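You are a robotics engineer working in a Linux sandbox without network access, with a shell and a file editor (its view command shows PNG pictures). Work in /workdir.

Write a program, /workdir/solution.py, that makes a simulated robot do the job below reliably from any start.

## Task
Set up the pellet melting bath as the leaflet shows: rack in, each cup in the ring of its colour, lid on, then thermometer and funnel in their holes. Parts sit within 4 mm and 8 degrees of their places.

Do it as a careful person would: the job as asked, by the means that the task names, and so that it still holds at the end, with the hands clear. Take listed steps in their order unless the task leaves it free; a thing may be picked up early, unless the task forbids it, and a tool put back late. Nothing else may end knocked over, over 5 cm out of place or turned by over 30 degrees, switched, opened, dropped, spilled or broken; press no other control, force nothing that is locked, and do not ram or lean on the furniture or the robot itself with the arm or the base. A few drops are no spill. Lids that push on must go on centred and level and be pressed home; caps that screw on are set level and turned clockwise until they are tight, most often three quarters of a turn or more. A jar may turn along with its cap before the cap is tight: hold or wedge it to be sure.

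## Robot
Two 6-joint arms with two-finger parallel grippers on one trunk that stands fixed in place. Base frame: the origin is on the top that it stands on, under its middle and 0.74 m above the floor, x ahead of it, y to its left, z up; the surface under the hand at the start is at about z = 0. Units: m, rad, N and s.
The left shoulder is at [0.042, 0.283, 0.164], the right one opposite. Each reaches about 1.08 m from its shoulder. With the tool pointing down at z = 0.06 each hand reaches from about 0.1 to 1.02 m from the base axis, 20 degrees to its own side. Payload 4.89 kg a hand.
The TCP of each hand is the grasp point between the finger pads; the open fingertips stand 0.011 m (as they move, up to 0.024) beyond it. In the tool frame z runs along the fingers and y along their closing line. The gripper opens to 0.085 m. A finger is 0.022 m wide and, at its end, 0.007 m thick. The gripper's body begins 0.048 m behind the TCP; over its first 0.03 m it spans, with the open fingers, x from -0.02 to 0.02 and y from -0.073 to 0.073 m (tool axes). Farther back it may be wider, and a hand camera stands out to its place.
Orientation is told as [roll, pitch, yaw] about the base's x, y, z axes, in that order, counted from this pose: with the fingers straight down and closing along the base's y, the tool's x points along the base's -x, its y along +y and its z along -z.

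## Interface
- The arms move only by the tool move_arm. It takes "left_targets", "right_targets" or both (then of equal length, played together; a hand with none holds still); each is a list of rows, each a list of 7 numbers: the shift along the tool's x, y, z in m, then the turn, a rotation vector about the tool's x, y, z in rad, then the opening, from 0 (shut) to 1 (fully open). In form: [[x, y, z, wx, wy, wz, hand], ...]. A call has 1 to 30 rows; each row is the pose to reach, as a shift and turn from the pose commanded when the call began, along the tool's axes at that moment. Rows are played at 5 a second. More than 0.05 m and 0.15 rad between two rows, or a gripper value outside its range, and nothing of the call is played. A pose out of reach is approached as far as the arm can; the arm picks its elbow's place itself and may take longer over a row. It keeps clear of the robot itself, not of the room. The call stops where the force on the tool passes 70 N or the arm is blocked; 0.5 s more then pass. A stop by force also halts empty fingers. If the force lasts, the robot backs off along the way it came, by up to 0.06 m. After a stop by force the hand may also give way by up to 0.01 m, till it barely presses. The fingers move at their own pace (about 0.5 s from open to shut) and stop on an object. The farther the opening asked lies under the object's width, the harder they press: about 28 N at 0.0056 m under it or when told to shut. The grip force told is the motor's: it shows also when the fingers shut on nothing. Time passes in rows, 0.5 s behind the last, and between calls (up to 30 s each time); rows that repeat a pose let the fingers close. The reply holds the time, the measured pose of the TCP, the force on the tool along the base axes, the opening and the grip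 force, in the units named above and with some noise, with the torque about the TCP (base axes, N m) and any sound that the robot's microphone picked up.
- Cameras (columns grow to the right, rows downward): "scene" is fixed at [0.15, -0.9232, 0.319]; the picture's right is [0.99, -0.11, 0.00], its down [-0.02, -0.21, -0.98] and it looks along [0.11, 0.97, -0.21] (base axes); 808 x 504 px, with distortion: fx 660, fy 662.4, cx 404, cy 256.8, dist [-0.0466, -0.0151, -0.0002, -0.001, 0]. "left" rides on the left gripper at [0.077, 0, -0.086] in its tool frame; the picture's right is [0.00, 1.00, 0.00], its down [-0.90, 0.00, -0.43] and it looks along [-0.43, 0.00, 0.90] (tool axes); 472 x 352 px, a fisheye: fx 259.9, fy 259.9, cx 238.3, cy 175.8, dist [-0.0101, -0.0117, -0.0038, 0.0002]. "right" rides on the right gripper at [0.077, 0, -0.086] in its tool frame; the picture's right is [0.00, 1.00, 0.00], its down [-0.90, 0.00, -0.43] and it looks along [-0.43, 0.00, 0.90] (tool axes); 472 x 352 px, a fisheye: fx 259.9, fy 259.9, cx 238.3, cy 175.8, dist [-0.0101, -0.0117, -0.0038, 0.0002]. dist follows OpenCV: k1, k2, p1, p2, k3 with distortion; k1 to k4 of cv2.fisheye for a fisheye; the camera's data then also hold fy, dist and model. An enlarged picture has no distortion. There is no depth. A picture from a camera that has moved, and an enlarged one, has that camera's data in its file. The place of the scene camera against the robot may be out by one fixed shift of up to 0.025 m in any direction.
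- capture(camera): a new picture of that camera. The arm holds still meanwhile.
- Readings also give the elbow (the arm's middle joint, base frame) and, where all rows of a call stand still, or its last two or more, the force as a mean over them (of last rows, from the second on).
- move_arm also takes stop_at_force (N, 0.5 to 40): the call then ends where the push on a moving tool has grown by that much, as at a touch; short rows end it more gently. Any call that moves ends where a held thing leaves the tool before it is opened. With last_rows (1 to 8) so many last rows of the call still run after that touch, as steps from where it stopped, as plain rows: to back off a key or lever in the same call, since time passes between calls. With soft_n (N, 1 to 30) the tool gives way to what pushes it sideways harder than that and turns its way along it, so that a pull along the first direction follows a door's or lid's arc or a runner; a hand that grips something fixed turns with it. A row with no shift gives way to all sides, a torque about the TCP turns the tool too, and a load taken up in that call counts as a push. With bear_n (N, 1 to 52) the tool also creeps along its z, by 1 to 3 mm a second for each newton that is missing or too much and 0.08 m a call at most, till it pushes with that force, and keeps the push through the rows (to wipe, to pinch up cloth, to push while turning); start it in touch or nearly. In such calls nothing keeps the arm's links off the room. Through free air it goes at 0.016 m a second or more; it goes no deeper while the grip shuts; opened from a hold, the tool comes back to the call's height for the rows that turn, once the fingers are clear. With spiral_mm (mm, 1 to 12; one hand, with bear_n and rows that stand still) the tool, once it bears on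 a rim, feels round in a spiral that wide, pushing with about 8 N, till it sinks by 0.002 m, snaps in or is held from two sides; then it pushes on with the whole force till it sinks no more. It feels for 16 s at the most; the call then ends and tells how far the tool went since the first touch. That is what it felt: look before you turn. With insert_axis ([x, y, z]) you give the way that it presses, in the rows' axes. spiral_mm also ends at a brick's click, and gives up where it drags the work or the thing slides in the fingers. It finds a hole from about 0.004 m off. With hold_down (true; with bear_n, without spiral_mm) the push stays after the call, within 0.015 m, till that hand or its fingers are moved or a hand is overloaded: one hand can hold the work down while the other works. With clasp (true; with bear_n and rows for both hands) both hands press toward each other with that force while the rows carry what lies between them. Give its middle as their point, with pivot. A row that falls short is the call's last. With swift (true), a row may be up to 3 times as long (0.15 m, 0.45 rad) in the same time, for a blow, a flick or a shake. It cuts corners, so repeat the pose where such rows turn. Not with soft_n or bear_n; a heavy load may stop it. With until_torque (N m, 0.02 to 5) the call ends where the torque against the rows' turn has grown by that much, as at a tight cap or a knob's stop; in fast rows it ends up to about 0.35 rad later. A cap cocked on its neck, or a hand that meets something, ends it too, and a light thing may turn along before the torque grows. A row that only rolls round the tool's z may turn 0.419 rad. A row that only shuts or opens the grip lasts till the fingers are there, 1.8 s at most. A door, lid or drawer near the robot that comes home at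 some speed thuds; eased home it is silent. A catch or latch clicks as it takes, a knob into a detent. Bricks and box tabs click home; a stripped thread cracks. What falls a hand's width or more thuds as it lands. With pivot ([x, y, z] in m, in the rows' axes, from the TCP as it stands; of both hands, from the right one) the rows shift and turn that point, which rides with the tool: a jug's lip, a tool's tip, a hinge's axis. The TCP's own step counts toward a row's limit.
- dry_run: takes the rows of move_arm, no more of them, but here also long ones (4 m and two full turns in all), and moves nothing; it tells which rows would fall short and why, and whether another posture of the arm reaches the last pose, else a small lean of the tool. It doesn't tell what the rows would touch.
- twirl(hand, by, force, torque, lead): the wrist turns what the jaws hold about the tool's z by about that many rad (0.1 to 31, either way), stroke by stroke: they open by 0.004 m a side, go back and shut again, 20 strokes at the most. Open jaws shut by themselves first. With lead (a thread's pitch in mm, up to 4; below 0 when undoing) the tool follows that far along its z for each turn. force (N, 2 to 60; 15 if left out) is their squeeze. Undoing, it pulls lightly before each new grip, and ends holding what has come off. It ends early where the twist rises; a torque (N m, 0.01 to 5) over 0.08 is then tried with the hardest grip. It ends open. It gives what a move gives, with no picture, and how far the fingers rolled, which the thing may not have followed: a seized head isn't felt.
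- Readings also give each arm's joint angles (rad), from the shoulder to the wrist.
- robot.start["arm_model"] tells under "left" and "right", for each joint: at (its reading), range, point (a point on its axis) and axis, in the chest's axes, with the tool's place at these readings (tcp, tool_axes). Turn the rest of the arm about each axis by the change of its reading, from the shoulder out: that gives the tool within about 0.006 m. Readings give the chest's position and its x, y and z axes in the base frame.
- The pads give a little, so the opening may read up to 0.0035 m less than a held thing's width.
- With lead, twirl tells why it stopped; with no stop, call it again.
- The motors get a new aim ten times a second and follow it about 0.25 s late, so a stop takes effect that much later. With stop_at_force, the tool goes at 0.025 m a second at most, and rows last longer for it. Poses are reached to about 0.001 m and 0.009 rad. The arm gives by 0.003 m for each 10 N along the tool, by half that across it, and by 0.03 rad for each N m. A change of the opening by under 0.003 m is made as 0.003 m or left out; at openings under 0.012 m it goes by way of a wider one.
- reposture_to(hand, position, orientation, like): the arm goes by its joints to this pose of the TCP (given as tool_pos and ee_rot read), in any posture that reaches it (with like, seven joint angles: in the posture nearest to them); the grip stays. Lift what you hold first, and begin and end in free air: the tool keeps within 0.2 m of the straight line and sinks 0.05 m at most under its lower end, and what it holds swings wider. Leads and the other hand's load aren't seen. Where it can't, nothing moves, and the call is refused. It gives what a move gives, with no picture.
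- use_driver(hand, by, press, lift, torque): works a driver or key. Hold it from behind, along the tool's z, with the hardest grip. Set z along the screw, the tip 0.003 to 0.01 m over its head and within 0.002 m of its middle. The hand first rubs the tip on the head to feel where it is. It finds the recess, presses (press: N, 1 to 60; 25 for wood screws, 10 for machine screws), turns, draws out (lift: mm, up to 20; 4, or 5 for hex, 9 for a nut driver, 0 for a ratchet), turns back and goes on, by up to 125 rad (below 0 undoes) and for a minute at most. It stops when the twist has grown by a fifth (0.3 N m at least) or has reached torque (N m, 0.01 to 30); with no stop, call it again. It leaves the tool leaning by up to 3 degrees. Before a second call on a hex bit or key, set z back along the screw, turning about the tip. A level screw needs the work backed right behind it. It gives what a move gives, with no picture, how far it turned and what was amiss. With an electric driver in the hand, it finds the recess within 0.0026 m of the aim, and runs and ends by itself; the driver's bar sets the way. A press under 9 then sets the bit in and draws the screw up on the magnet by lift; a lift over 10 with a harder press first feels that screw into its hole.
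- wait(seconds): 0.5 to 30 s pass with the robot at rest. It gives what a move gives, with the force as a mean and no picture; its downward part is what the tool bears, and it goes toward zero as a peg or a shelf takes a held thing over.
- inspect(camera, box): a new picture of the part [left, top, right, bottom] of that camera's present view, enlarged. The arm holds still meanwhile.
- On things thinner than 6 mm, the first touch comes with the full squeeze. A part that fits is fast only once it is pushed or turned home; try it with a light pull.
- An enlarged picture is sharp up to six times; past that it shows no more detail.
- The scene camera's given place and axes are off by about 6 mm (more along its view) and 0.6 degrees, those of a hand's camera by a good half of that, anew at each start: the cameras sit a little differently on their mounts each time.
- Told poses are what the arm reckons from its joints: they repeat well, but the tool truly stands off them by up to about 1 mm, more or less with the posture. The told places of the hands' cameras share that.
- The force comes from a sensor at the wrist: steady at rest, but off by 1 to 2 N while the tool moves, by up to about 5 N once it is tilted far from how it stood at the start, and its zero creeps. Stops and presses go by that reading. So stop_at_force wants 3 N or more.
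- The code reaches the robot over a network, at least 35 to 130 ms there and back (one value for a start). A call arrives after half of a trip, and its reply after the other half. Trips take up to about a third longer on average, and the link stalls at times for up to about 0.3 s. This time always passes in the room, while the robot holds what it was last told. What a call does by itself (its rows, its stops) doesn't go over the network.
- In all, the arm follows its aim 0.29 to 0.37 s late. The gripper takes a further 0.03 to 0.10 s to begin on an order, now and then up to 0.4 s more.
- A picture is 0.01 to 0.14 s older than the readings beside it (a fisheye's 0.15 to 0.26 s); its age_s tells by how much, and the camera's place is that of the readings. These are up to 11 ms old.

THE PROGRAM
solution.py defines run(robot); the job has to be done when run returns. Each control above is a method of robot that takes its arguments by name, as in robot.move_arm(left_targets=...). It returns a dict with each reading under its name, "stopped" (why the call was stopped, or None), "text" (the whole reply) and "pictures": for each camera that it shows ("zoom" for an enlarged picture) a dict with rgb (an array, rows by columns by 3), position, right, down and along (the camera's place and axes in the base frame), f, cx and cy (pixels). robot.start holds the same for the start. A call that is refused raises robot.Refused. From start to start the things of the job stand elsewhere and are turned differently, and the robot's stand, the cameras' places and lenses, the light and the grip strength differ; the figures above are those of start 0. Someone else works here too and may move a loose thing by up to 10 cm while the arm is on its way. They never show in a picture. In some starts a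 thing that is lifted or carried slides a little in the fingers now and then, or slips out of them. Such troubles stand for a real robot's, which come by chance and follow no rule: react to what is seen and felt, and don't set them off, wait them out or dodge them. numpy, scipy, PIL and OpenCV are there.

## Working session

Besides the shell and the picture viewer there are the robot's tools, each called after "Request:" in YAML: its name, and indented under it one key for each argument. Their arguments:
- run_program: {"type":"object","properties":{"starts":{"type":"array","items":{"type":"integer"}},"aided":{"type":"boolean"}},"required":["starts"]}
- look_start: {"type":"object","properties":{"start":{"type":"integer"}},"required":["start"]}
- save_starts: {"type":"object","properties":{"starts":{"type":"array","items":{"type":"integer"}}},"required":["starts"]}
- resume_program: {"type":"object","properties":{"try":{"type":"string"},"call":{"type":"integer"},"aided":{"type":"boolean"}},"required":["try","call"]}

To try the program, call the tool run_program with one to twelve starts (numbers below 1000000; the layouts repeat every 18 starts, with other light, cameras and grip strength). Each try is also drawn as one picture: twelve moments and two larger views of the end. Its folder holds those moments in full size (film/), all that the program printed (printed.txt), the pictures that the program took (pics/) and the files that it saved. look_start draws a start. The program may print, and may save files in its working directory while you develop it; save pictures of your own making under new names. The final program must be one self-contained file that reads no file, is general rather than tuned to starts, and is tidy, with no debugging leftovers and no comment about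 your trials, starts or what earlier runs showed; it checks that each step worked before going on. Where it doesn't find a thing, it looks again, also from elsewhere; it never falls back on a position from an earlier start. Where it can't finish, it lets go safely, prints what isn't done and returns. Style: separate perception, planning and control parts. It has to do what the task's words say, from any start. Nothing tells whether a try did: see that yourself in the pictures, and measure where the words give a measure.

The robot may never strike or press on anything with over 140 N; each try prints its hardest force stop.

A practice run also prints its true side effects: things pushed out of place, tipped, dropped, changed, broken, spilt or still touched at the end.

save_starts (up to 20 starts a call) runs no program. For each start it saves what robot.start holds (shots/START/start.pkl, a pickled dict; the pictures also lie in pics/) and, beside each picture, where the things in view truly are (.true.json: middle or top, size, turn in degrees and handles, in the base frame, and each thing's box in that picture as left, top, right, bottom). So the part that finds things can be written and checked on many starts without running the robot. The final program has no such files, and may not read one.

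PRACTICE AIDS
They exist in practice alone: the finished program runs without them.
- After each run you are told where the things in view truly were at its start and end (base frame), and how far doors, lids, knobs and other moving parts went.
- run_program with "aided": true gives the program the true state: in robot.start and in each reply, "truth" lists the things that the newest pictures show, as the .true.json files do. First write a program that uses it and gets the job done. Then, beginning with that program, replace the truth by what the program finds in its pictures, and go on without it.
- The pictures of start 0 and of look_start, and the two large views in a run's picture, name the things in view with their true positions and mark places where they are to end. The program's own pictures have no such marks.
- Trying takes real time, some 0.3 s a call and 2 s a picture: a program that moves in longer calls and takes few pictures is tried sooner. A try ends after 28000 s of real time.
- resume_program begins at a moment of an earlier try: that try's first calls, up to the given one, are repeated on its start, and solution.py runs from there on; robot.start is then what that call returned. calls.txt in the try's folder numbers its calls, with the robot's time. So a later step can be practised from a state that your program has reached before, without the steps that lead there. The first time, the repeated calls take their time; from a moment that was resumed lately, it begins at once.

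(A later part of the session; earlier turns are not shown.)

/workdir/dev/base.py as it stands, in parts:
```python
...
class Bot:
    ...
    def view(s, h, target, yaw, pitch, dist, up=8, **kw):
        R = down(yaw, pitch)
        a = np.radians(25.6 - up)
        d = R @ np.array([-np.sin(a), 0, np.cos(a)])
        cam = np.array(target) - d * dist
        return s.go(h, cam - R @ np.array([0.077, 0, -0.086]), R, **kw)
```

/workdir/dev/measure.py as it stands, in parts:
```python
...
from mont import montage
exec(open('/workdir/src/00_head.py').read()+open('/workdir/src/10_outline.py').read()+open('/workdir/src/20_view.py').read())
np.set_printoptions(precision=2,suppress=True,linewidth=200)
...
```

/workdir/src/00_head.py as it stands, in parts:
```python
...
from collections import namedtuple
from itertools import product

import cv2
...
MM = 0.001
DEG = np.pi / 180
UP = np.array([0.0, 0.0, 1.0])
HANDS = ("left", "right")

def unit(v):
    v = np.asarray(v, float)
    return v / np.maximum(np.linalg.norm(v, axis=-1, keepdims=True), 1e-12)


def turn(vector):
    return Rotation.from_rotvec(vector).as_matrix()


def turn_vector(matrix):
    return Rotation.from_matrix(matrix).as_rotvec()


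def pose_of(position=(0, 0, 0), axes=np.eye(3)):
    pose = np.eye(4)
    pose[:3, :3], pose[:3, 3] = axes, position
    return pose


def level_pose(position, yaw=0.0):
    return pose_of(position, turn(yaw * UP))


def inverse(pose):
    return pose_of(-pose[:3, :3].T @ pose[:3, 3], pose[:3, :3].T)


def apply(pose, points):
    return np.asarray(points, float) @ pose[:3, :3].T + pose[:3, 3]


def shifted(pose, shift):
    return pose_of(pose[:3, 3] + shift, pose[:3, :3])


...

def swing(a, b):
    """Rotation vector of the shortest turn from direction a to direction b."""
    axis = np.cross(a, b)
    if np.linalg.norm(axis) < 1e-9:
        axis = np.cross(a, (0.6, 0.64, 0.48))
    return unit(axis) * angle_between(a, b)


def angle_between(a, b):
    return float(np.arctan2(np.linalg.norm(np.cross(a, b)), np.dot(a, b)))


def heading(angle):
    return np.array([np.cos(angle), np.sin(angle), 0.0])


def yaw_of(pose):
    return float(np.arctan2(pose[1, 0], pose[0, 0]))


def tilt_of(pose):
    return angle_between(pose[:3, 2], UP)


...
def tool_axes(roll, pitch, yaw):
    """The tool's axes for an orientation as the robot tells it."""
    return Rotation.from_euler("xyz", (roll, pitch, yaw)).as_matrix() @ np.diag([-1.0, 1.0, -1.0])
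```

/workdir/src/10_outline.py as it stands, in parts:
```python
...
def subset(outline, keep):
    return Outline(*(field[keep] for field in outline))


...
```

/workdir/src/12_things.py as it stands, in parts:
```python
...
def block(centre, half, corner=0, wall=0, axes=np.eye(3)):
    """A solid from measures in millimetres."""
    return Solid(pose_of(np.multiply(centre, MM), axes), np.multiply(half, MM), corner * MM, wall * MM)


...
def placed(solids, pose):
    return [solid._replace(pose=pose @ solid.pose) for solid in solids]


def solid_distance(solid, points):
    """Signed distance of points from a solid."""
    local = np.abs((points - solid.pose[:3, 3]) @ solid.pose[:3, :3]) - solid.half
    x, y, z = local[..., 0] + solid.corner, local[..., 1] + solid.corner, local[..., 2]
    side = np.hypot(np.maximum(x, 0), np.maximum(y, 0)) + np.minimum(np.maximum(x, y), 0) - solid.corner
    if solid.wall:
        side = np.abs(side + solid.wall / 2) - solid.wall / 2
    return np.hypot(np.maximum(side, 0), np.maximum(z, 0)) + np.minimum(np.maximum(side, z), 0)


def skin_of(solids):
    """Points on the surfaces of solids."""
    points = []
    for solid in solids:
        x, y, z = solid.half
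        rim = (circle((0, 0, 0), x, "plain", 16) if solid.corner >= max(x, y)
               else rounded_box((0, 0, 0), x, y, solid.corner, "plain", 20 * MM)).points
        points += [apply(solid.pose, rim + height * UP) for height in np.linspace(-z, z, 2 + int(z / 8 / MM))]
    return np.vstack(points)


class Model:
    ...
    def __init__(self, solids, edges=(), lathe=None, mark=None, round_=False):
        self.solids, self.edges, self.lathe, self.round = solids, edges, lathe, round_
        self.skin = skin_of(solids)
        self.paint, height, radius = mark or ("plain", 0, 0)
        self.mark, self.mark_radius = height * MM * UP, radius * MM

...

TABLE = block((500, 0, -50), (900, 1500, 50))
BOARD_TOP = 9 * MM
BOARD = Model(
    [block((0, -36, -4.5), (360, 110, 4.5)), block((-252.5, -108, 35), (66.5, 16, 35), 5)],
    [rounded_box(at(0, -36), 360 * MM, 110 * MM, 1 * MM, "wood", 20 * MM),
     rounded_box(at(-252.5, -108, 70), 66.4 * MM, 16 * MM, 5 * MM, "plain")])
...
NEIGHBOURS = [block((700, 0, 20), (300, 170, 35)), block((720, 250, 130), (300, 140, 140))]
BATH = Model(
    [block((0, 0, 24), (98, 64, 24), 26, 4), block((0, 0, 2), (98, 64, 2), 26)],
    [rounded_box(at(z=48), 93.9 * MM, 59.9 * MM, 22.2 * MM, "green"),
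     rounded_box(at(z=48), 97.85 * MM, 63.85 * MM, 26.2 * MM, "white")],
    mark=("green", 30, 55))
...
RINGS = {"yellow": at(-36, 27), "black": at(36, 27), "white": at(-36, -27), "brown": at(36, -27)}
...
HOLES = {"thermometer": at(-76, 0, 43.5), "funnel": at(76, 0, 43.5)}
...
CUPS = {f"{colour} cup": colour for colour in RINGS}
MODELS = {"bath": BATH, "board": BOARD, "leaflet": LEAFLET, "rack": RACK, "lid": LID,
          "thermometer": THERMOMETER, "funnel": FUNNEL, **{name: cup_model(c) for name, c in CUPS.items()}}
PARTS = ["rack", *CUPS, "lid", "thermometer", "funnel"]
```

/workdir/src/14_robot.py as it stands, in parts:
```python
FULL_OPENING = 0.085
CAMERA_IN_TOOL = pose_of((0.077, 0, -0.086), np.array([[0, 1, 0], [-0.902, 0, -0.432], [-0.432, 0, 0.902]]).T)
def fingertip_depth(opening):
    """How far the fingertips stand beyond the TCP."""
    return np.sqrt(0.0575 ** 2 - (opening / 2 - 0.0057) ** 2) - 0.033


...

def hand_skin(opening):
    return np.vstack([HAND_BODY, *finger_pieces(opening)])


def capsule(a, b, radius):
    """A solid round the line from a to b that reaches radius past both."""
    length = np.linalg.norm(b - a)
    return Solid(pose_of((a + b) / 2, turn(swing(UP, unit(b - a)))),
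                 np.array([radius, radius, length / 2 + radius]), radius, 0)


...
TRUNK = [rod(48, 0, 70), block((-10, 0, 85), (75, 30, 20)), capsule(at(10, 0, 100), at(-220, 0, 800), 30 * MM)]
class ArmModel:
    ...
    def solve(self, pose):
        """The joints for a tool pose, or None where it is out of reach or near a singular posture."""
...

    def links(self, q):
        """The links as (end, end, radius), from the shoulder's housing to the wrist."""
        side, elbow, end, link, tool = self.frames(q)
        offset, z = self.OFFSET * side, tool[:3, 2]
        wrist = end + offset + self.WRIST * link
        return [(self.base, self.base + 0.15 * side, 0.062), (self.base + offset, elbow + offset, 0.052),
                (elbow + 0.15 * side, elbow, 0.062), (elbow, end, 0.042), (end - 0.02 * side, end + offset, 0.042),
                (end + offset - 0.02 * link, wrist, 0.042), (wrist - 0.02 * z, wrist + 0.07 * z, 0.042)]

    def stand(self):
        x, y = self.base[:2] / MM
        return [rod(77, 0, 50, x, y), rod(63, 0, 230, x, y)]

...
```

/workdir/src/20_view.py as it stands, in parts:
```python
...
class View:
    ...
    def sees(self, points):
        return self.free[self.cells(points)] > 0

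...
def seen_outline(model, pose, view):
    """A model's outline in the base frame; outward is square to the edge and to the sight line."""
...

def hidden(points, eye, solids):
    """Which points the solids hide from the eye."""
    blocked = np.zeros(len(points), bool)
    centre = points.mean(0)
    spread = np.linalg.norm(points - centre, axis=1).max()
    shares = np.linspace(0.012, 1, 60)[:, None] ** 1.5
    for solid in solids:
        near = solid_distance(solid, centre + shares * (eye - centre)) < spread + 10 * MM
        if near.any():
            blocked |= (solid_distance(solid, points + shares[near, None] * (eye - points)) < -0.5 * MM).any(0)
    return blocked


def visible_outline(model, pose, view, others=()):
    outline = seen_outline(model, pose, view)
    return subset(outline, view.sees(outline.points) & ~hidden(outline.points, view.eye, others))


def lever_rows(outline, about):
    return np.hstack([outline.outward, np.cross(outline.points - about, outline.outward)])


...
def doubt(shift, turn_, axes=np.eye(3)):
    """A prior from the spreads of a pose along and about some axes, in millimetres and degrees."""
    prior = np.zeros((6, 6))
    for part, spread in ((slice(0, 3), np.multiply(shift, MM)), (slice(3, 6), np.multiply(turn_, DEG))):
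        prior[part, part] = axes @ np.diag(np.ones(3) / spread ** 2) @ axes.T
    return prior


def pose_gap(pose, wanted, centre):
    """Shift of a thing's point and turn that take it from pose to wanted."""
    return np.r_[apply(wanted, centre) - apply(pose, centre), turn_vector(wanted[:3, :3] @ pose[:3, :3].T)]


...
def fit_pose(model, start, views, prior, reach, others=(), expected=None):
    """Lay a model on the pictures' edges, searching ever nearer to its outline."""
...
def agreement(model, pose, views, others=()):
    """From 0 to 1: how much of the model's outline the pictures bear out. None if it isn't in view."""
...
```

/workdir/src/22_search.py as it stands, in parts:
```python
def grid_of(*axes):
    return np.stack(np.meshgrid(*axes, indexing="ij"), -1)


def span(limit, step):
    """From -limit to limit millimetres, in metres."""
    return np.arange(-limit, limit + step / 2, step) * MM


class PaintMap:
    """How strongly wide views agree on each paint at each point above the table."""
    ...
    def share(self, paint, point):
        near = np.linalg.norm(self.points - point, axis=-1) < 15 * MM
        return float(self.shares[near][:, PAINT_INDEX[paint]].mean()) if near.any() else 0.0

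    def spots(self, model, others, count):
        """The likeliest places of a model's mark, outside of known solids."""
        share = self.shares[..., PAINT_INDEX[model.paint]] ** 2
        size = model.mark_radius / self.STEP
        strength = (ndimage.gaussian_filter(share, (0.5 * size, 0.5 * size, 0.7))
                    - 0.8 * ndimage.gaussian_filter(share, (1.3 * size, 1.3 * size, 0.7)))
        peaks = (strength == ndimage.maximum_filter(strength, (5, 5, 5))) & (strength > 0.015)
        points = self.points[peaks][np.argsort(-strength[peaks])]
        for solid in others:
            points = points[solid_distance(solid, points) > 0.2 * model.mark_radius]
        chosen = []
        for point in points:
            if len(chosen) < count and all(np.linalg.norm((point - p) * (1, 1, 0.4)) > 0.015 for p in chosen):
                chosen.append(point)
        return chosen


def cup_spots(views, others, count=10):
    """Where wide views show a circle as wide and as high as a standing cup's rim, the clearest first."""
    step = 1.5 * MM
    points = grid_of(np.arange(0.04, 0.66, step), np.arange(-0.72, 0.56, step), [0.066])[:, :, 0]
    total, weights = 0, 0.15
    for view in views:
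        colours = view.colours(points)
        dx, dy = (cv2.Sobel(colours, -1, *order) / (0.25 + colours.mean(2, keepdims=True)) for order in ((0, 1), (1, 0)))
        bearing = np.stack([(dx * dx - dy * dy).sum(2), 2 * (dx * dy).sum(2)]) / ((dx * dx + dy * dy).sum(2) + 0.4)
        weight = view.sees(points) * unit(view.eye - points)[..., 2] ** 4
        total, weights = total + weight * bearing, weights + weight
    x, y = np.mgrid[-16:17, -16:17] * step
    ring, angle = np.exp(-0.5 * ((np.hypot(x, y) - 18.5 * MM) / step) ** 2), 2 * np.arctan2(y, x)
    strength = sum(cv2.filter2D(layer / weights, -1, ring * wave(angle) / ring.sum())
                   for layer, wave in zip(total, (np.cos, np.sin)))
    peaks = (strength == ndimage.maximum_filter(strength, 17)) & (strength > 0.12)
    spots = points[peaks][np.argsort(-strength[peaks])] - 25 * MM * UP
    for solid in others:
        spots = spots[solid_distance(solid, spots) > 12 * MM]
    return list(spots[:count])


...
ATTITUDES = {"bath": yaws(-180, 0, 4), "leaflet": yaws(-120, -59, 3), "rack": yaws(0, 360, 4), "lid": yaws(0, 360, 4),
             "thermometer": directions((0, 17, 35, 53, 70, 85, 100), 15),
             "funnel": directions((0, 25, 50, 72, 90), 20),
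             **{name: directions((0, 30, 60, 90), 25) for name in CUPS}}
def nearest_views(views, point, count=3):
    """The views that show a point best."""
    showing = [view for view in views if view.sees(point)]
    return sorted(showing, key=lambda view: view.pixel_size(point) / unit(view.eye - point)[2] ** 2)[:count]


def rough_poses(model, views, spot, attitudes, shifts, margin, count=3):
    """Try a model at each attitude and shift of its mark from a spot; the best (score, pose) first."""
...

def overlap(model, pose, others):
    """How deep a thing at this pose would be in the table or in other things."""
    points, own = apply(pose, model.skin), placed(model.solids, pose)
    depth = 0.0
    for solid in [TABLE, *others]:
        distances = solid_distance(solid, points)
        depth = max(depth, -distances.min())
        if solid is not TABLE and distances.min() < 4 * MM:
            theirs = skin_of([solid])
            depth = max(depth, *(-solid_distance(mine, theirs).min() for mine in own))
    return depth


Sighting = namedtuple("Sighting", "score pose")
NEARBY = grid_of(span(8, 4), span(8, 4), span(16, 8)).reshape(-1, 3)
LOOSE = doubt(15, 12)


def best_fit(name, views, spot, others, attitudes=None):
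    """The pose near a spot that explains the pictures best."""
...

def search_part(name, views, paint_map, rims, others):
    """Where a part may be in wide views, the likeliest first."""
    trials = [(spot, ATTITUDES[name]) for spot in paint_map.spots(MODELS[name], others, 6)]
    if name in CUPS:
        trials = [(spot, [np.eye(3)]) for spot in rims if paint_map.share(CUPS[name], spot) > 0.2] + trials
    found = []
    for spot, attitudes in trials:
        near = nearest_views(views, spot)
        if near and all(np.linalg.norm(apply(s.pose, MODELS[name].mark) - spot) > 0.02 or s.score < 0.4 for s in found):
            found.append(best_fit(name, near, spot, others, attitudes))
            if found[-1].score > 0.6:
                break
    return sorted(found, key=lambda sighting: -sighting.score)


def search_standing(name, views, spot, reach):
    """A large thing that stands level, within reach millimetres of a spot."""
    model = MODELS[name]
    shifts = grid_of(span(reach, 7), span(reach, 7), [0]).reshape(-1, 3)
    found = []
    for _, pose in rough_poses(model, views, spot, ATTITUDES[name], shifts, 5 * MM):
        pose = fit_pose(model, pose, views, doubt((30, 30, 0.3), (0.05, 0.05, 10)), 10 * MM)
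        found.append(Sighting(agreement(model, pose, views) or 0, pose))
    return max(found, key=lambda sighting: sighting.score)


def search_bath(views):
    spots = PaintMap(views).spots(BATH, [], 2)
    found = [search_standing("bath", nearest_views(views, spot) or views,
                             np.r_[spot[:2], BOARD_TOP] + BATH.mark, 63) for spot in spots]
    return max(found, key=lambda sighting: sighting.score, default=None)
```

```bash
cd /workdir && python - <<'E'
import re
p='src/12_things.py'; s=open(p).read()
a=s.index('def solid_distance'); b=s.index('def skin_of')
s=s[:a]+'''class Obstacles:
    """Solids, stacked so that many points can be measured against them at once."""

    def __init__(self, solids):
        self.poses, self.halves, self.corners, self.walls = (np.array(field, float) for field in zip(*solids))

    def distances(self, points, among=slice(None)):
        """Signed distances of the points, one row for each solid."""
        poses, corner, wall = self.poses[among], self.corners[among, None], self.walls[among, None]
        local = np.abs((points - poses[:, None, :3, 3]) @ poses[:, :3, :3]) - self.halves[among, None]
        x, y, z = local[..., 0] + corner, local[..., 1] + corner, local[..., 2]
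        side = np.hypot(np.maximum(x, 0), np.maximum(y, 0)) + np.minimum(np.maximum(x, y), 0) - corner
        side = np.where(wall > 0, np.abs(side + wall / 2) - wall / 2, side)
        return np.hypot(np.maximum(side, 0), np.maximum(z, 0)) + np.minimum(np.maximum(side, z), 0)

    def clearances(self, points, limit=0.05):
        """How far each point is from the nearest solid, up to a limit."""
        points = np.atleast_2d(points)
        centre = (points.min(0) + points.max(0)) / 2
        near = self.distances(centre)[:, 0] < np.linalg.norm(points - centre, axis=1).max() + limit
        return self.distances(points, near).min(0, initial=limit)

    def hide(self, points, eye):
        """Which of the points are hidden from the eye."""
        hidden = np.zeros(len(points), bool)
        centre = points.mean(0)
        shares = np.linspace(0, 1, 20)[:, None]
        spreads = np.linalg.norm(points - centre, axis=1).max() * (1 - shares[:, 0]) + 15 * MM
        near = (self.distances(centre + shares * (eye - centre)) < spreads).any(1)
        lengths, gone = np.linalg.norm(eye - points, axis=1), np.full(len(points), 3 * MM)
        for least in np.linspace(1.5, 5, 24) * MM:
            going = ~hidden & (gone < lengths)
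            if going.any():
                along = points[going] + (gone / lengths)[going, None] * (eye - points[going])
                gaps = self.distances(along, near).min(0, initial=1.0)
                hidden[going] = gaps < -0.3 * MM
                gone[going] += np.maximum(gaps, least)
        return hidden


'''+s[b:]
open(p,'w').write(s)

p='src/20_view.py'; s=open(p).read()
a=s.index('def hidden('); b=s.index('def lever_rows')
s=s[:a]+'''def visible_outline(model, pose, view, others=None):
    outline = seen_outline(model, pose, view)
    outline = subset(outline, view.sees(outline.points))
    return subset(outline, ~others.hide(outline.points, view.eye)) if others and len(outline.points) else outline


'''+s[b:]
s=s.replace('others=()','others=None')
open(p,'w').write(s)
E
cat > src/13_seats.py <<'E'

# Where each part belongs: what carries it, and its pose there.
BATH_FLOOR = 4 * MM
LID_FOOT = 40 * MM
SEATS = {"rack": ("bath", pose_of(BATH_FLOOR * UP)),
         **{name: ("rack", pose_of(RINGS[colour])) for name, colour in CUPS.items()},
         "lid": ("bath", pose_of(LID_FOOT * UP)),
         "thermometer": ("lid", pose_of(HOLES["thermometer"] - 66 * MM * UP)),
         "funnel": ("lid", pose_of(HOLES["funnel"] - 58 * MM * UP))}
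# How far above its seat a part is when it begins to enter it.
ENTRIES = {"rack": 44 * MM, "lid": 9 * MM, "thermometer": 66 * MM, "funnel": 58 * MM,
           **{name: 31 * MM for name in CUPS}}
# The holes of the holder on the board.
STORES = {"thermometer": pose_of(at(-300, -108, 4)), "funnel": pose_of(at(-205, -108, 12))}
# The tilt at which a round part lies on its side.
LYING = {"thermometer": 79.3 * DEG, "funnel": 76.2 * DEG, **{name: 90 * DEG for name in CUPS}}

# A place to grip a part, in millimetres: how high on its axis, how wide it is there, how far the
# fingertips may reach past it; and how much worse it is than the best one.
Grip = namedtuple("Grip", "height width past cost")
GRIPS = {"rack": [Grip(55, 14, 13, 0)], "lid": [Grip(56, 22, 8, 0)],
         "thermometer": [Grip(91.5, 38, 9, 0), Grip(73, 16, 7, 0.4), Grip(52, 5, 5, 0.8)],
         "funnel": [Grip(87, 50, 11, 0), Grip(42, 12, 7, 0.6)],
         **{name: [Grip(48, 38, 10, 0), Grip(30, 38, 9, 0.5)] for name in CUPS}}
E
python - <<'E'
p='/workdir/src/22_search.py'; s=open(p).read()
s=s.replace('''        for solid in others:
            points = points[solid_distance(solid, points) > 0.2 * model.mark_radius]
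        chosen = []
        for point in points:
            if len(chosen) < count and all(np.linalg.norm((point - p) * (1, 1, 0.4)) > 0.015 for p in chosen):
''','''        chosen = []
        for point in points:
            if (len(chosen) < count and others.clearances(point)[0] > 0.2 * model.mark_radius
                    and all(np.linalg.norm((point - p) * (1, 1, 0.4)) > 0.015 for p in chosen)):
''')
s=s.replace('''def cup_spots(views, others, count=10):''','def cup_spots(views):')
s=s.replace('''    spots = points[peaks][np.argsort(-strength[peaks])] - 25 * MM * UP
    for solid in others:
        spots = spots[solid_distance(solid, spots) > 12 * MM]
    return list(spots[:count])
''','''    return points[peaks][np.argsort(-strength[peaks])] - 25 * MM * UP
''')
a=s.index('def overlap'); b=s.index('Sighting =')
s=s[:a]+'''def overlap(model, pose, others):
    """How deep a thing at this pose would be in the table or in other things; below 0 it floats."""
    core = np.linspace(0, model.skin[:, 2].max(), 12)[:, None] * UP
    radii = -model.body.distances(core).min(0)
    return max(-others.clearances(apply(pose, model.skin)).min(), (radii - others.clearances(apply(pose, core))).max())


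'''+s[b:]
a=s.index('def search_part')
s=s[:a]+'''def search_standing(name, views, spot, reach):
    """A large thing that stands level, within reach millimetres of a spot."""
    model = MODELS[name]
    shifts = grid_of(span(reach, 7), span(reach, 7), [0]).reshape(-1, 3)
    found = []
    for _, pose in rough_poses(model, views, spot, ATTITUDES[name], shifts, 5 * MM):
        pose = fit_pose(model, pose, views, doubt((30, 30, 0.3), (0.05, 0.05, 10)), 10 * MM)
        found.append(Sighting(agreement(model, pose, views) or 0, pose))
    return max(found, key=lambda sighting: sighting.score)


class Search:
    """Looks for things anywhere in a set of wide views."""

    def __init__(self, views):
        self.views, self.paints, self.rims = views, PaintMap(views), cup_spots(views)

    def bath(self):
        spots = self.paints.spots(BATH, Obstacles([TABLE]), 2)
        found = [search_standing("bath", nearest_views(self.views, spot) or self.views,
                                 np.r_[spot[:2], BOARD_TOP] + BATH.mark, 63) for spot in spots]
        return max(found, key=lambda sighting: sighting.score, default=Sighting(0, None))

    def part(self, name, others):
        """Where a part may be, the likeliest first."""
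        model = MODELS[name]
        trials = [(spot, ATTITUDES[name]) for spot in self.paints.spots(model, others, 6)]
        if name in CUPS:
            trials = [(spot, [np.eye(3)]) for spot in self.rims
                      if others.clearances(spot)[0] > 12 * MM and self.paints.share(model.paint, spot) > 0.2] + trials
        found = []
        for spot, attitudes in trials:
            near = nearest_views(self.views, spot)
            if near and all(np.linalg.norm(apply(s.pose, model.mark) - spot) > 0.02 or s.score < 0.4 for s in found):
                found.append(best_fit(name, near, spot, others, attitudes))
                if found[-1].score > SURE:
                    break
        return sorted(found, key=lambda sighting: -sighting.score)
'''
s=s.replace('''LOOSE = doubt(15, 12)
''','''LOOSE = doubt(15, 12)
SURE, LIKELY = 0.55, 0.33
''')
open(p,'w').write(s)
p='/workdir/src/12_things.py'; s=open(p).read()
s=s.replace("        self.skin = skin_of(solids)\n","        self.body, self.skin = Obstacles(solids), skin_of(solids)\n")
s=s.replace("TABLE = block((500, 0, -50), (900, 1500, 50))\n","TABLE = block((500, 0, -50), (900, 1500, 50))\nWALL = block((800, 0, 500), (50, 1500, 500))\n")
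open(p,'w').write(s)
E
cat > src/24_scene.py <<'E'


STANDING = doubt((10, 10, 0.3), (0.05, 0.05, 6))
RESTING = doubt(4, 2.5)


def is_level(pose):
    return tilt_of(pose) < 0.5 * DEG


def levelled(model, pose, height):
    """The pose upright with its foot at a height, and its mark above the same place."""
    return level_pose((*apply(pose, model.mark)[:2], height), yaw_of(pose))


def misplacement(model, pose, goal):
    """How far a thing's middle is from its place, and by what angle it is off."""
    gap = pose_gap(pose, goal, model.skin.mean(0))
    angle = angle_between(pose[:3, 2], goal[:3, 2]) if model.round else np.linalg.norm(gap[3:])
    return np.linalg.norm(gap[:3]), angle


class Scene:
    """Where the things are believed to be, and which parts sit in their places."""

    def __init__(self):
        self.poses, self.seated = {}, set()

    def solids(self, *without):
        solids = [TABLE, WALL, *TRUNK]
        if "board" in self.poses:
            solids += placed(NEIGHBOURS, self.poses["board"])
        for name, pose in self.poses.items():
            if name not in without:
                solids += placed(MODELS[name].solids, pose)
        return solids

    def obstacles(self, *without):
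        return Obstacles(self.solids(*without))

    def goal(self, name):
        """A part's pose in its place; None as long as what carries it isn't in place itself."""
        support, seat = SEATS[name]
        return self.poses[support] @ seat if support == "bath" or support in self.seated else None

    def forget(self, name):
        self.poses.pop(name, None)
        self.unseat(name)

    def unseat(self, name):
        self.seated.discard(name)
        for other, (support, _) in SEATS.items():
            if support == name:
                self.unseat(other)

    def judge(self, name):
        """Note whether a part sits in its place, with a margin on what the job allows."""
        goal = self.goal(name)
        shift, angle = (1, 1) if goal is None else misplacement(MODELS[name], self.poses[name], goal)
        if shift < 3.2 * MM and angle < 5 * DEG:
            self.seated.add(name)
        else:
            self.unseat(name)
        return name in self.seated

    def refit(self, name, pose, views):
        """Fit a thing anew near a pose; one that stands level stays so. The score is None if it is out of view."""
        model, others = MODELS[name], self.obstacles(name)
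        pose = fit_pose(model, pose, views, STANDING if is_level(pose) else RESTING, 5 * MM, others)
        return Sighting(agreement(model, pose, views, others), pose)

    def track(self, name, views):
        """Refine a thing's pose from close views; False if they don't show it there."""
        sighting = self.refit(name, self.poses[name], views)
        if (sighting.score or 0) > LIKELY:
            self.poses[name] = sighting.pose
        return (sighting.score or 0) > LIKELY

    def is_gone(self, name, views):
        """Do wide views show the place of a thing, but not the thing?"""
        model, pose, others = MODELS[name], self.poses[name], self.obstacles(name)
        views = [view for view in nearest_views(views, apply(pose, model.mark))
                 if len(visible_outline(model, pose, view, others).points)
                 > 0.6 * len(seen_outline(model, pose, view).points)]
        if not views or agreement(model, pose, views, others) > LIKELY:
            return False
        sighting = self.refit(name, pose, views)
        return (sighting.score or 0) < 0.8 * LIKELY or misplacement(model, sighting.pose, pose)[0] > 4 * MM

    def stands(self, name):
        """The holes and seats in which a part may stand."""
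        store = [self.poses["board"] @ STORES[name]] if name in STORES else []
        goal = self.goal(name)
        return store if goal is None else [goal] + store

    def in_a_seat(self, name, views):
        """The sighting of a part in its place or in the holder, if it is there."""
        model = MODELS[name]
        for seat in self.stands(name):
            sighting = self.refit(name, seat, nearest_views(views, apply(seat, model.mark)) or views)
            if (sighting.score or 0) > 0.45 and misplacement(model, sighting.pose, seat)[0] < 4 * MM:
                return sighting
        return None

    def settle(self, name, sighting, views):
        """A nearly upright part is taken to stand level on what is under it, if the pictures allow that."""
        model, pose = MODELS[name], sighting.pose
        if tilt_of(pose) < (10 if model.round else 2) * DEG:
            heights = [0, BOARD_TOP] + [seat[2, 3] for seat in self.stands(name)
                                        if np.linalg.norm((seat - pose)[:2, 3]) < (0.1 if name in CUPS else 0.01)]
            level = [self.refit(name, levelled(model, pose, height), views)
                     for height in heights if abs(height - pose[2, 3]) < 8 * MM]
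            best = max(level, key=lambda entry: entry.score or 0, default=None)
            if best and (best.score or 0) > sighting.score - 0.04:
                return best
        return sighting

    def blockers(self, name):
        """The loose parts that lie above a part or in the way to its place."""
        model, goal = MODELS[name], self.goal(name)
        swept = Obstacles([solid for pose in (self.poses[name], goal) if pose is not None
                           for height in np.arange(6, 90, 4) * MM
                           for solid in placed(model.solids, shifted(pose, height * UP))])
        return [other for other in PARTS if other != name and other in self.poses and other not in self.seated
                and swept.clearances(apply(self.poses[other], MODELS[other].skin)).min() < -1 * MM]

    def resting_pose(self, name, place, axes):
        """A part's pose with its middle above a place, resting on the board or the table."""
        skin = MODELS[name].skin @ axes.T
        on_board = BOARD.body.distances(apply(inverse(self.poses["board"]), (*place, BOARD_TOP / 2)))[0, 0] < 0
        return pose_of((*(place - skin.mean(0)[:2]), on_board * BOARD_TOP - skin[:, 2].min()), axes)

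    def free_places(self, name, count=5):
        """Level places with room around them to put a part down, those near it first."""
        places = grid_of(np.arange(0.2, 0.5, 0.02), np.arange(-0.46, 0.62, 0.02)).reshape(-1, 2)
        size = np.linalg.norm(np.ptp(MODELS[name].skin, axis=0)) / 2
        slab = BOARD.solids[0]._replace(half=np.r_[BOARD.solids[0].half[:2], 1])
        edge = Obstacles(placed([slab], self.poses["board"])).distances(np.c_[places, 0 * places[:, 0]])[0]
        upright = [solid._replace(half=solid.half + (0, 0, 0.1)) for solid in self.solids("board", name)[1:]
                   + placed(BOARD.solids[1:], self.poses["board"])]
        room = Obstacles(upright).clearances(np.c_[places, 0 * places[:, 0] + 0.04], 1) - size
        costs = np.linalg.norm(places - self.poses[name][:2, 3], axis=1) + 6 * np.maximum(0.06 - room, 0)
        chosen = []
        for i in np.argsort(costs):
            if (len(chosen) < count and room[i] > 0.01 and abs(edge[i]) > size + 0.005
                    and all(np.linalg.norm(places[i] - place) > 0.07 for place in chosen)):
                chosen.append(places[i])
        return chosen
E
cat > src/30_plan.py <<'E'


# ======================================================================================
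# Planning
# ======================================================================================

class Setback(Exception):
    """A step didn't go as planned."""


TRAVEL_HEIGHT = 0.095
ALONG_AXIS = tool_axes(0, 0, 0)

# hold is the tool's pose in the part's frame; lean > 0 puts the part's foot on the camera's side.
Grasp = namedtuple("Grasp", "hold width lean cost")
# A tool pose at a part, with the poses straight behind and straight above it.
Reach = namedtuple("Reach", "tool behind above opening joints cost")
# The move of a part by one hand, into its place (final) or to a pose on the way there.
Transfer = namedtuple("Transfer", "name hand grasp pick place target final cost")


@cache
def grasps_of(name):
    """All grasps across a part's axis in which only the pads touch it, the best first."""
    grasps = []
    leans = np.arange(-135, 181, 15) if MODELS[name].round else np.arange(-45, 46, 15)
    for grip, lean in product(GRIPS[name], leans * DEG):
        axes, width = ALONG_AXIS @ turn((0, -lean, 0)), grip.width * MM
        hold = pose_of(grip.height * MM * UP - axes[:, 2] * (fingertip_depth(width) - grip.past * MM), axes)
        if MODELS[name].body.clearances(apply(hold, hand_skin(width + 3 * MM))).min() > 0:
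            grasps.append(Grasp(hold, width, lean, grip.cost + abs(lean) / 2))
    return sorted(grasps, key=lambda grasp: grasp.cost)


def spins(pose, step=15):
    """A pose turned about its own z, by steps that begin with its y level."""
    z = pose[:3, 2]
    y = unit(np.cross(UP, z)) if tilt_of(pose) > 12 * DEG else pose[:3, 1]
    first = pose_of(pose[:3, 3], np.stack([np.cross(y, z), y, z], 1))
    return [first @ level_pose((0, 0, 0), angle * DEG) for angle in range(0, 360, step)]


def suits_seating(name, grasp):
    """Does a grasp hold the part firmly, with its foot in the camera's view?"""
    return grasp.width == GRIPS[name][0].width * MM and -16 * DEG < grasp.lean < (62 if name in STORES else 46) * DEG


def straight(a, b, step=0.02):
    """The poses on the way from a to b."""
    vector = turn_vector(a[:3, :3].T @ b[:3, :3])
    count = int(max(np.linalg.norm((b - a)[:3, 3]) / step, np.linalg.norm(vector) / 0.1)) + 1
    return [blend(a, b, k / count) for k in range(1, count + 1)]


def aimed_at(target, yaw, pitch, distance):
    """The tool pose from which the camera sees a target above the fingers."""
    axes = tool_axes(0, pitch, yaw)
    sight = axes @ (-np.sin(17 * DEG), 0, np.cos(17 * DEG))
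    return pose_of(target - distance * sight - axes @ CAMERA_IN_TOOL[:3, 3], axes)


class Room:
    """The room that one arm has while the other one stands still."""

    def __init__(self, arm, solids):
        self.arm, self.obstacles = arm, Obstacles(solids)

    def at(self, tool, skin, joints=None):
        """The least clearance of the hand's points and the arm, less their margins; -1 if out of reach."""
        joints = self.arm.solve(tool) if joints is None else joints
        if joints is None:
            return -1.0
        points, links = apply(tool, skin), self.arm.links(joints)
        margins = 0.05 * np.maximum(0.02 - skin[:, 2], 0)
        hand = self.obstacles.clearances(points) - margins
        own = Obstacles(self.arm.stand() + [capsule(*link) for link in links[:4]]).clearances(points[::5]) - 12 * MM
        cores = np.vstack([np.linspace(a, b, 9) for a, b, _ in links])
        arm = self.obstacles.clearances(cores, 0.15) - np.repeat([link[2] for link in links], 9) - 12 * MM
        return min(hand.min(), own.min(), arm.min())

    def along(self, poses, skin, needed=-1.0):
        """The least room on a way; the count ends where there is less than needed."""
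        least, before = 1.0, None
        for pose in poses:
            joints = self.arm.solve(pose)
            if joints is None or before is not None and np.abs(joints - before).max() > 0.8:
                return -1.0
            least, before = min(least, self.at(pose, skin, joints)), joints
            if least < needed:
                break
        return least

    def reach(self, tool, width, lift, gaps):
        """How the hand comes to a tool pose and leaves it, with the widest gap at the pads that fits; or None."""
        joints = self.arm.solve(tool) if tool[2, 2] < -0.3 and abs(tool[2, 1]) < 0.6 else None
        if joints is None:
            return None
        back = np.clip((TRAVEL_HEIGHT + 0.02 - tool[2, 3]) / -tool[2, 2], 0.07, 0.13)
        behind, above = shifted(tool, -back * tool[:3, 2]), shifted(tool, lift * UP)
        shut = self.along([tool, blend(tool, above, 0.2), blend(tool, above, 0.6), above], hand_skin(width), 2 * MM)
        options = []
        for gap in gaps if shut > 2 * MM else ():
            opening = width + 2 * gap
            room = self.along([tool, blend(tool, behind, 0.2), blend(tool, behind, 0.5), behind],
                              hand_skin(opening), 2 * MM)
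            if room > 2 * MM:
                cost = (angle_between(-tool[:3, 2], UP) / 1.5 + 150 * max(0.0, 8 * MM - min(room, shut))
                        + 60 * (gaps[0] - gap) + self.arm.strain(joints))
                options.append(Reach(tool, behind, above, opening, joints, cost))
                if room > 8 * MM:
                    break
        return min(options, key=lambda option: option.cost, default=None)

    def route(self, start, end, skin):
        """Tool poses from start to end: up, across by the joints, and down, as low as is safe."""
        needed = min(15 * MM, self.at(start, skin) - 2 * MM, self.at(end, skin) - 2 * MM)
        options = []
        for rise in (0, 0.03, 0.06, 0.1, 0.15, 0.2, 0.26, 0.33):
            height = min(start[2, 3], end[2, 3]) + rise
            a, b = (shifted(pose, max(0.0, height - pose[2, 3]) * UP) for pose in (start, end))
            q_a, q_b = self.arm.solve(a), self.arm.solve(b)
            if q_a is None or q_b is None:
                continue
            count = int(np.abs(q_b - q_a).max() / 0.06) + 1
            across = [self.arm.tool(q) for q in np.linspace(q_a, q_b, count + 1)[1:]]
            path = straight(start, a) + across + straight(b, end)
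            options.append((self.along(path, skin, 0), path))
            if options[-1][0] > max(needed, 0):
                return path
        room, path = max(options, key=lambda option: option[0], default=(-1, None))
        return path if room > min(needed, 3 * MM) else None


class Planner:
    """Chooses hands, grasps, viewpoints and paths for the scene as it is believed to be."""

    def __init__(self, arms, scene):
        self.arms, self.scene = arms, scene
        self.parks = {hand: pose_of((0.41, -arm.side * 0.38, 0.42), ALONG_AXIS) for hand, arm in arms.items()}

    def room(self, hand, *without, other_joints=None):
        """The room of a hand; the other arm is parked unless its joints are given."""
        other = self.arms[other_hand(hand)]
        joints = other.solve(self.parks[other_hand(hand)]) if other_joints is None else other_joints
        return Room(self.arms[hand], self.scene.solids(*without) + other.solids(joints))

    def lift(self, name, pose):
        """How far a part is raised from a pose to travel."""
        lowest = apply(pose, MODELS[name].skin)[:, 2].min()
        return max(TRAVEL_HEIGHT + (0.012 if name in STORES else 0) - lowest, 0.055)

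    def reaches(self, room, name, pose, hold, width, picking):
        """The ways to a part at a pose, for each turn of the hold about the part's axis (None where there is none)."""
        gaps = (11 * MM, 6 * MM) if picking else (6 * MM,)
        turns = spins(pose) if MODELS[name].round else [pose @ spin for spin in spins(np.eye(4))]
        return [room.reach(spun @ hold, width, self.lift(name, pose), gaps) for spun in turns]

    def transfer(self, name, target, final, picks):
        """The best way to bring a part to a target in one grasp, or None; picks caches the ways to take it."""
        rooms = {hand: self.room(hand, name) for hand in HANDS}
        best = None
        for grasp, hand in product(grasps_of(name), HANDS):
            if final and not suits_seating(name, grasp) or best and best.cost < 2 * grasp.cost + 0.4:
                continue
            key = hand, grasp.lean, grasp.cost
            if key not in picks:
                picks[key] = self.reaches(rooms[hand], name, self.scene.poses[name], grasp.hold, grasp.width, True)
            if not any(picks[key]):
                continue
            places = self.reaches(rooms[hand], name, target, grasp.hold, grasp.width, False)
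            for pick, place in (product if MODELS[name].round else zip)(picks[key], places):
                if pick and place:
                    cost = grasp.cost + pick.cost + place.cost + np.linalg.norm(pick.joints - place.joints) / 10
                    if final and not MODELS[name].round:
                        # The camera sees past a long part only from over its long side.
                        cost += 3 * abs(place.tool[:3, 0] @ target[:3, 0])
                    if best is None or cost < best.cost:
                        best = Transfer(name, hand, grasp, pick, place, target, final, cost)
        return best

    def stages(self, name):
        """Poses at free places from which a part can be brought on more easily."""
        standing, lying = [], []
        for place in self.scene.free_places(name):
            if name not in STORES:
                standing.append([self.scene.resting_pose(name, place, self.scene.poses["bath"][:3, :3])])
            if name in LYING:
                lying.append([self.scene.resting_pose(name, place, turn(LYING[name] * heading(angle * DEG)))
                              for angle in range(0, 360, 45)])
        return standing + lying

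    def ease(self, name, pose):
        """What it costs at least to take a lying part in a grasp that can stand it up; None if there is no way."""
        grasps = [grasp for grasp in grasps_of(name) if suits_seating(name, grasp) and grasp.lean > 40 * DEG][:1]
        reaches = [reach for hand in HANDS for grasp in grasps
                   for reach in self.reaches(self.room(hand, name), name, pose, grasp.hold, grasp.width, True) if reach]
        return min((reach.cost for reach in reaches), default=None)

    def next_transfer(self, name, goal):
        """Straight into the part's place if that is safe; else to a free place, to take it anew there."""
        picks = {}
        direct = None if goal is None else self.transfer(name, goal, True, picks)
        if direct and direct.cost < 3.2:
            return direct
        for targets in self.stages(name):
            eases = [(0 if is_level(target) else self.ease(name, target), target) for target in targets]
            eases = sorted((entry for entry in eases if entry[0] is not None), key=lambda entry: entry[0])
            options = [(ease, self.transfer(name, target, False, picks)) for ease, target in eases[:3]]
            options = [option._replace(cost=option.cost + 2 * ease) for ease, option in options if option]
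            if options:
                return min(options + ([direct] if direct else []),
                           key=lambda option: option.cost * (1.5 if option.final else 1))
        if direct is None:
            raise Setback(f"there is no safe way to move the {name}")
        return direct

    def placing(self, transfer, target, held, joints):
        """The way to the target for the part as it is really held, nearest to the planned one."""
        name, room = transfer.name, self.room(transfer.hand, transfer.name)
        turns = spins(target, 5) if MODELS[name].round else [target]
        tools = sorted((spun @ inverse(held) for spun in turns), key=lambda tool: np.abs(tool - joints).sum())
        for tool in tools:
            reach = room.reach(tool, transfer.grasp.width, self.lift(name, target), (5 * MM,))
            if reach:
                return reach
        raise Setback(f"the {name} can't be put down as it is held")

    def viewpoints(self, name, count=2):
        """A hand, and poses from which its camera sees a part well from different sides."""
        model, pose = MODELS[name], self.scene.poses[name]
        centre, others = apply(pose, model.skin.mean(0)), self.scene.obstacles(name)
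        for hand in sorted(HANDS, key=lambda hand: np.linalg.norm(self.arms[hand].base - centre)):
            room, options = self.room(hand), []
            for yaw, pitch, distance in product(range(-135, 181, 45), (-15, 10, 35), (0.27, 0.34)):
                tool = aimed_at(centre, yaw * DEG, pitch * DEG, distance)
                if room.at(tool, hand_skin(FULL_OPENING)) > 0.025:
                    eye = apply(tool, CAMERA_IN_TOOL[:3, 3])
                    sight = unit(eye - centre)
                    merit = (0.3 * abs(sight @ pose[:3, 2]) - 2 * others.hide(apply(pose, model.skin), eye).mean()
                             - 2 * distance - room.arm.strain(room.arm.solve(tool)))
                    options.append((merit, sight, tool))
            pairs = [(a[0] + b[0] + 1.5 * min(angle_between(a[1], b[1]), 50 * DEG), a[2], b[2])
                     for a, b in combinations(options, 2)]
            if pairs:
                return hand, max(pairs, key=lambda pair: pair[0])[1:]
        raise Setback(f"there is no room to look at the {name}")
E
python - <<'E'
p='/workdir/src/00_head.py'; s=open(p).read()
s=s.replace("from itertools import product\n","from functools import cache\nfrom itertools import combinations, product\n")
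s=s.replace('''def unit(v):''','''def other_hand(hand):
    return HANDS[1 - HANDS.index(hand)]


def unit(v):''')
s=s.replace('''def swing(a, b):''','''def blend(a, b, share):
    """The pose at a share of the way from a to b."""
    rotation = turn(share * turn_vector(a[:3, :3].T @ b[:3, :3]))
    return pose_of(a[:3, 3] + share * (b - a)[:3, 3], a[:3, :3] @ rotation)


def swing(a, b):''')
open(p,'w').write(s)
p='/workdir/src/14_robot.py'; s=open(p).read()
s=s.replace("def hand_skin(opening):","@cache\ndef hand_skin(opening):")
s=s.replace('''    def links(self, q):''','''    @staticmethod
    def strain(q):
        """How awkward a posture is: turned far across to the other side, or with the wrist wound up."""
        return 0.6 * max(0.0, q[0] - 0.7) + 0.6 * abs(np.cos(q[4])) ** 2 + 0.03 * q[5] ** 2

    def links(self, q):''')
open(p,'w').write(s)
E
sed -i 's/def placing(self, transfer, target, held, joints):/def placing(self, transfer, target, held):/; s/key=lambda tool: np.abs(tool - joints).sum())/key=lambda tool: np.abs(tool - transfer.place.tool).sum())/; s/def viewpoints(self, name, count=2):/def viewpoints(self, name):/' src/30_plan.py
```

```text
(no output)
```

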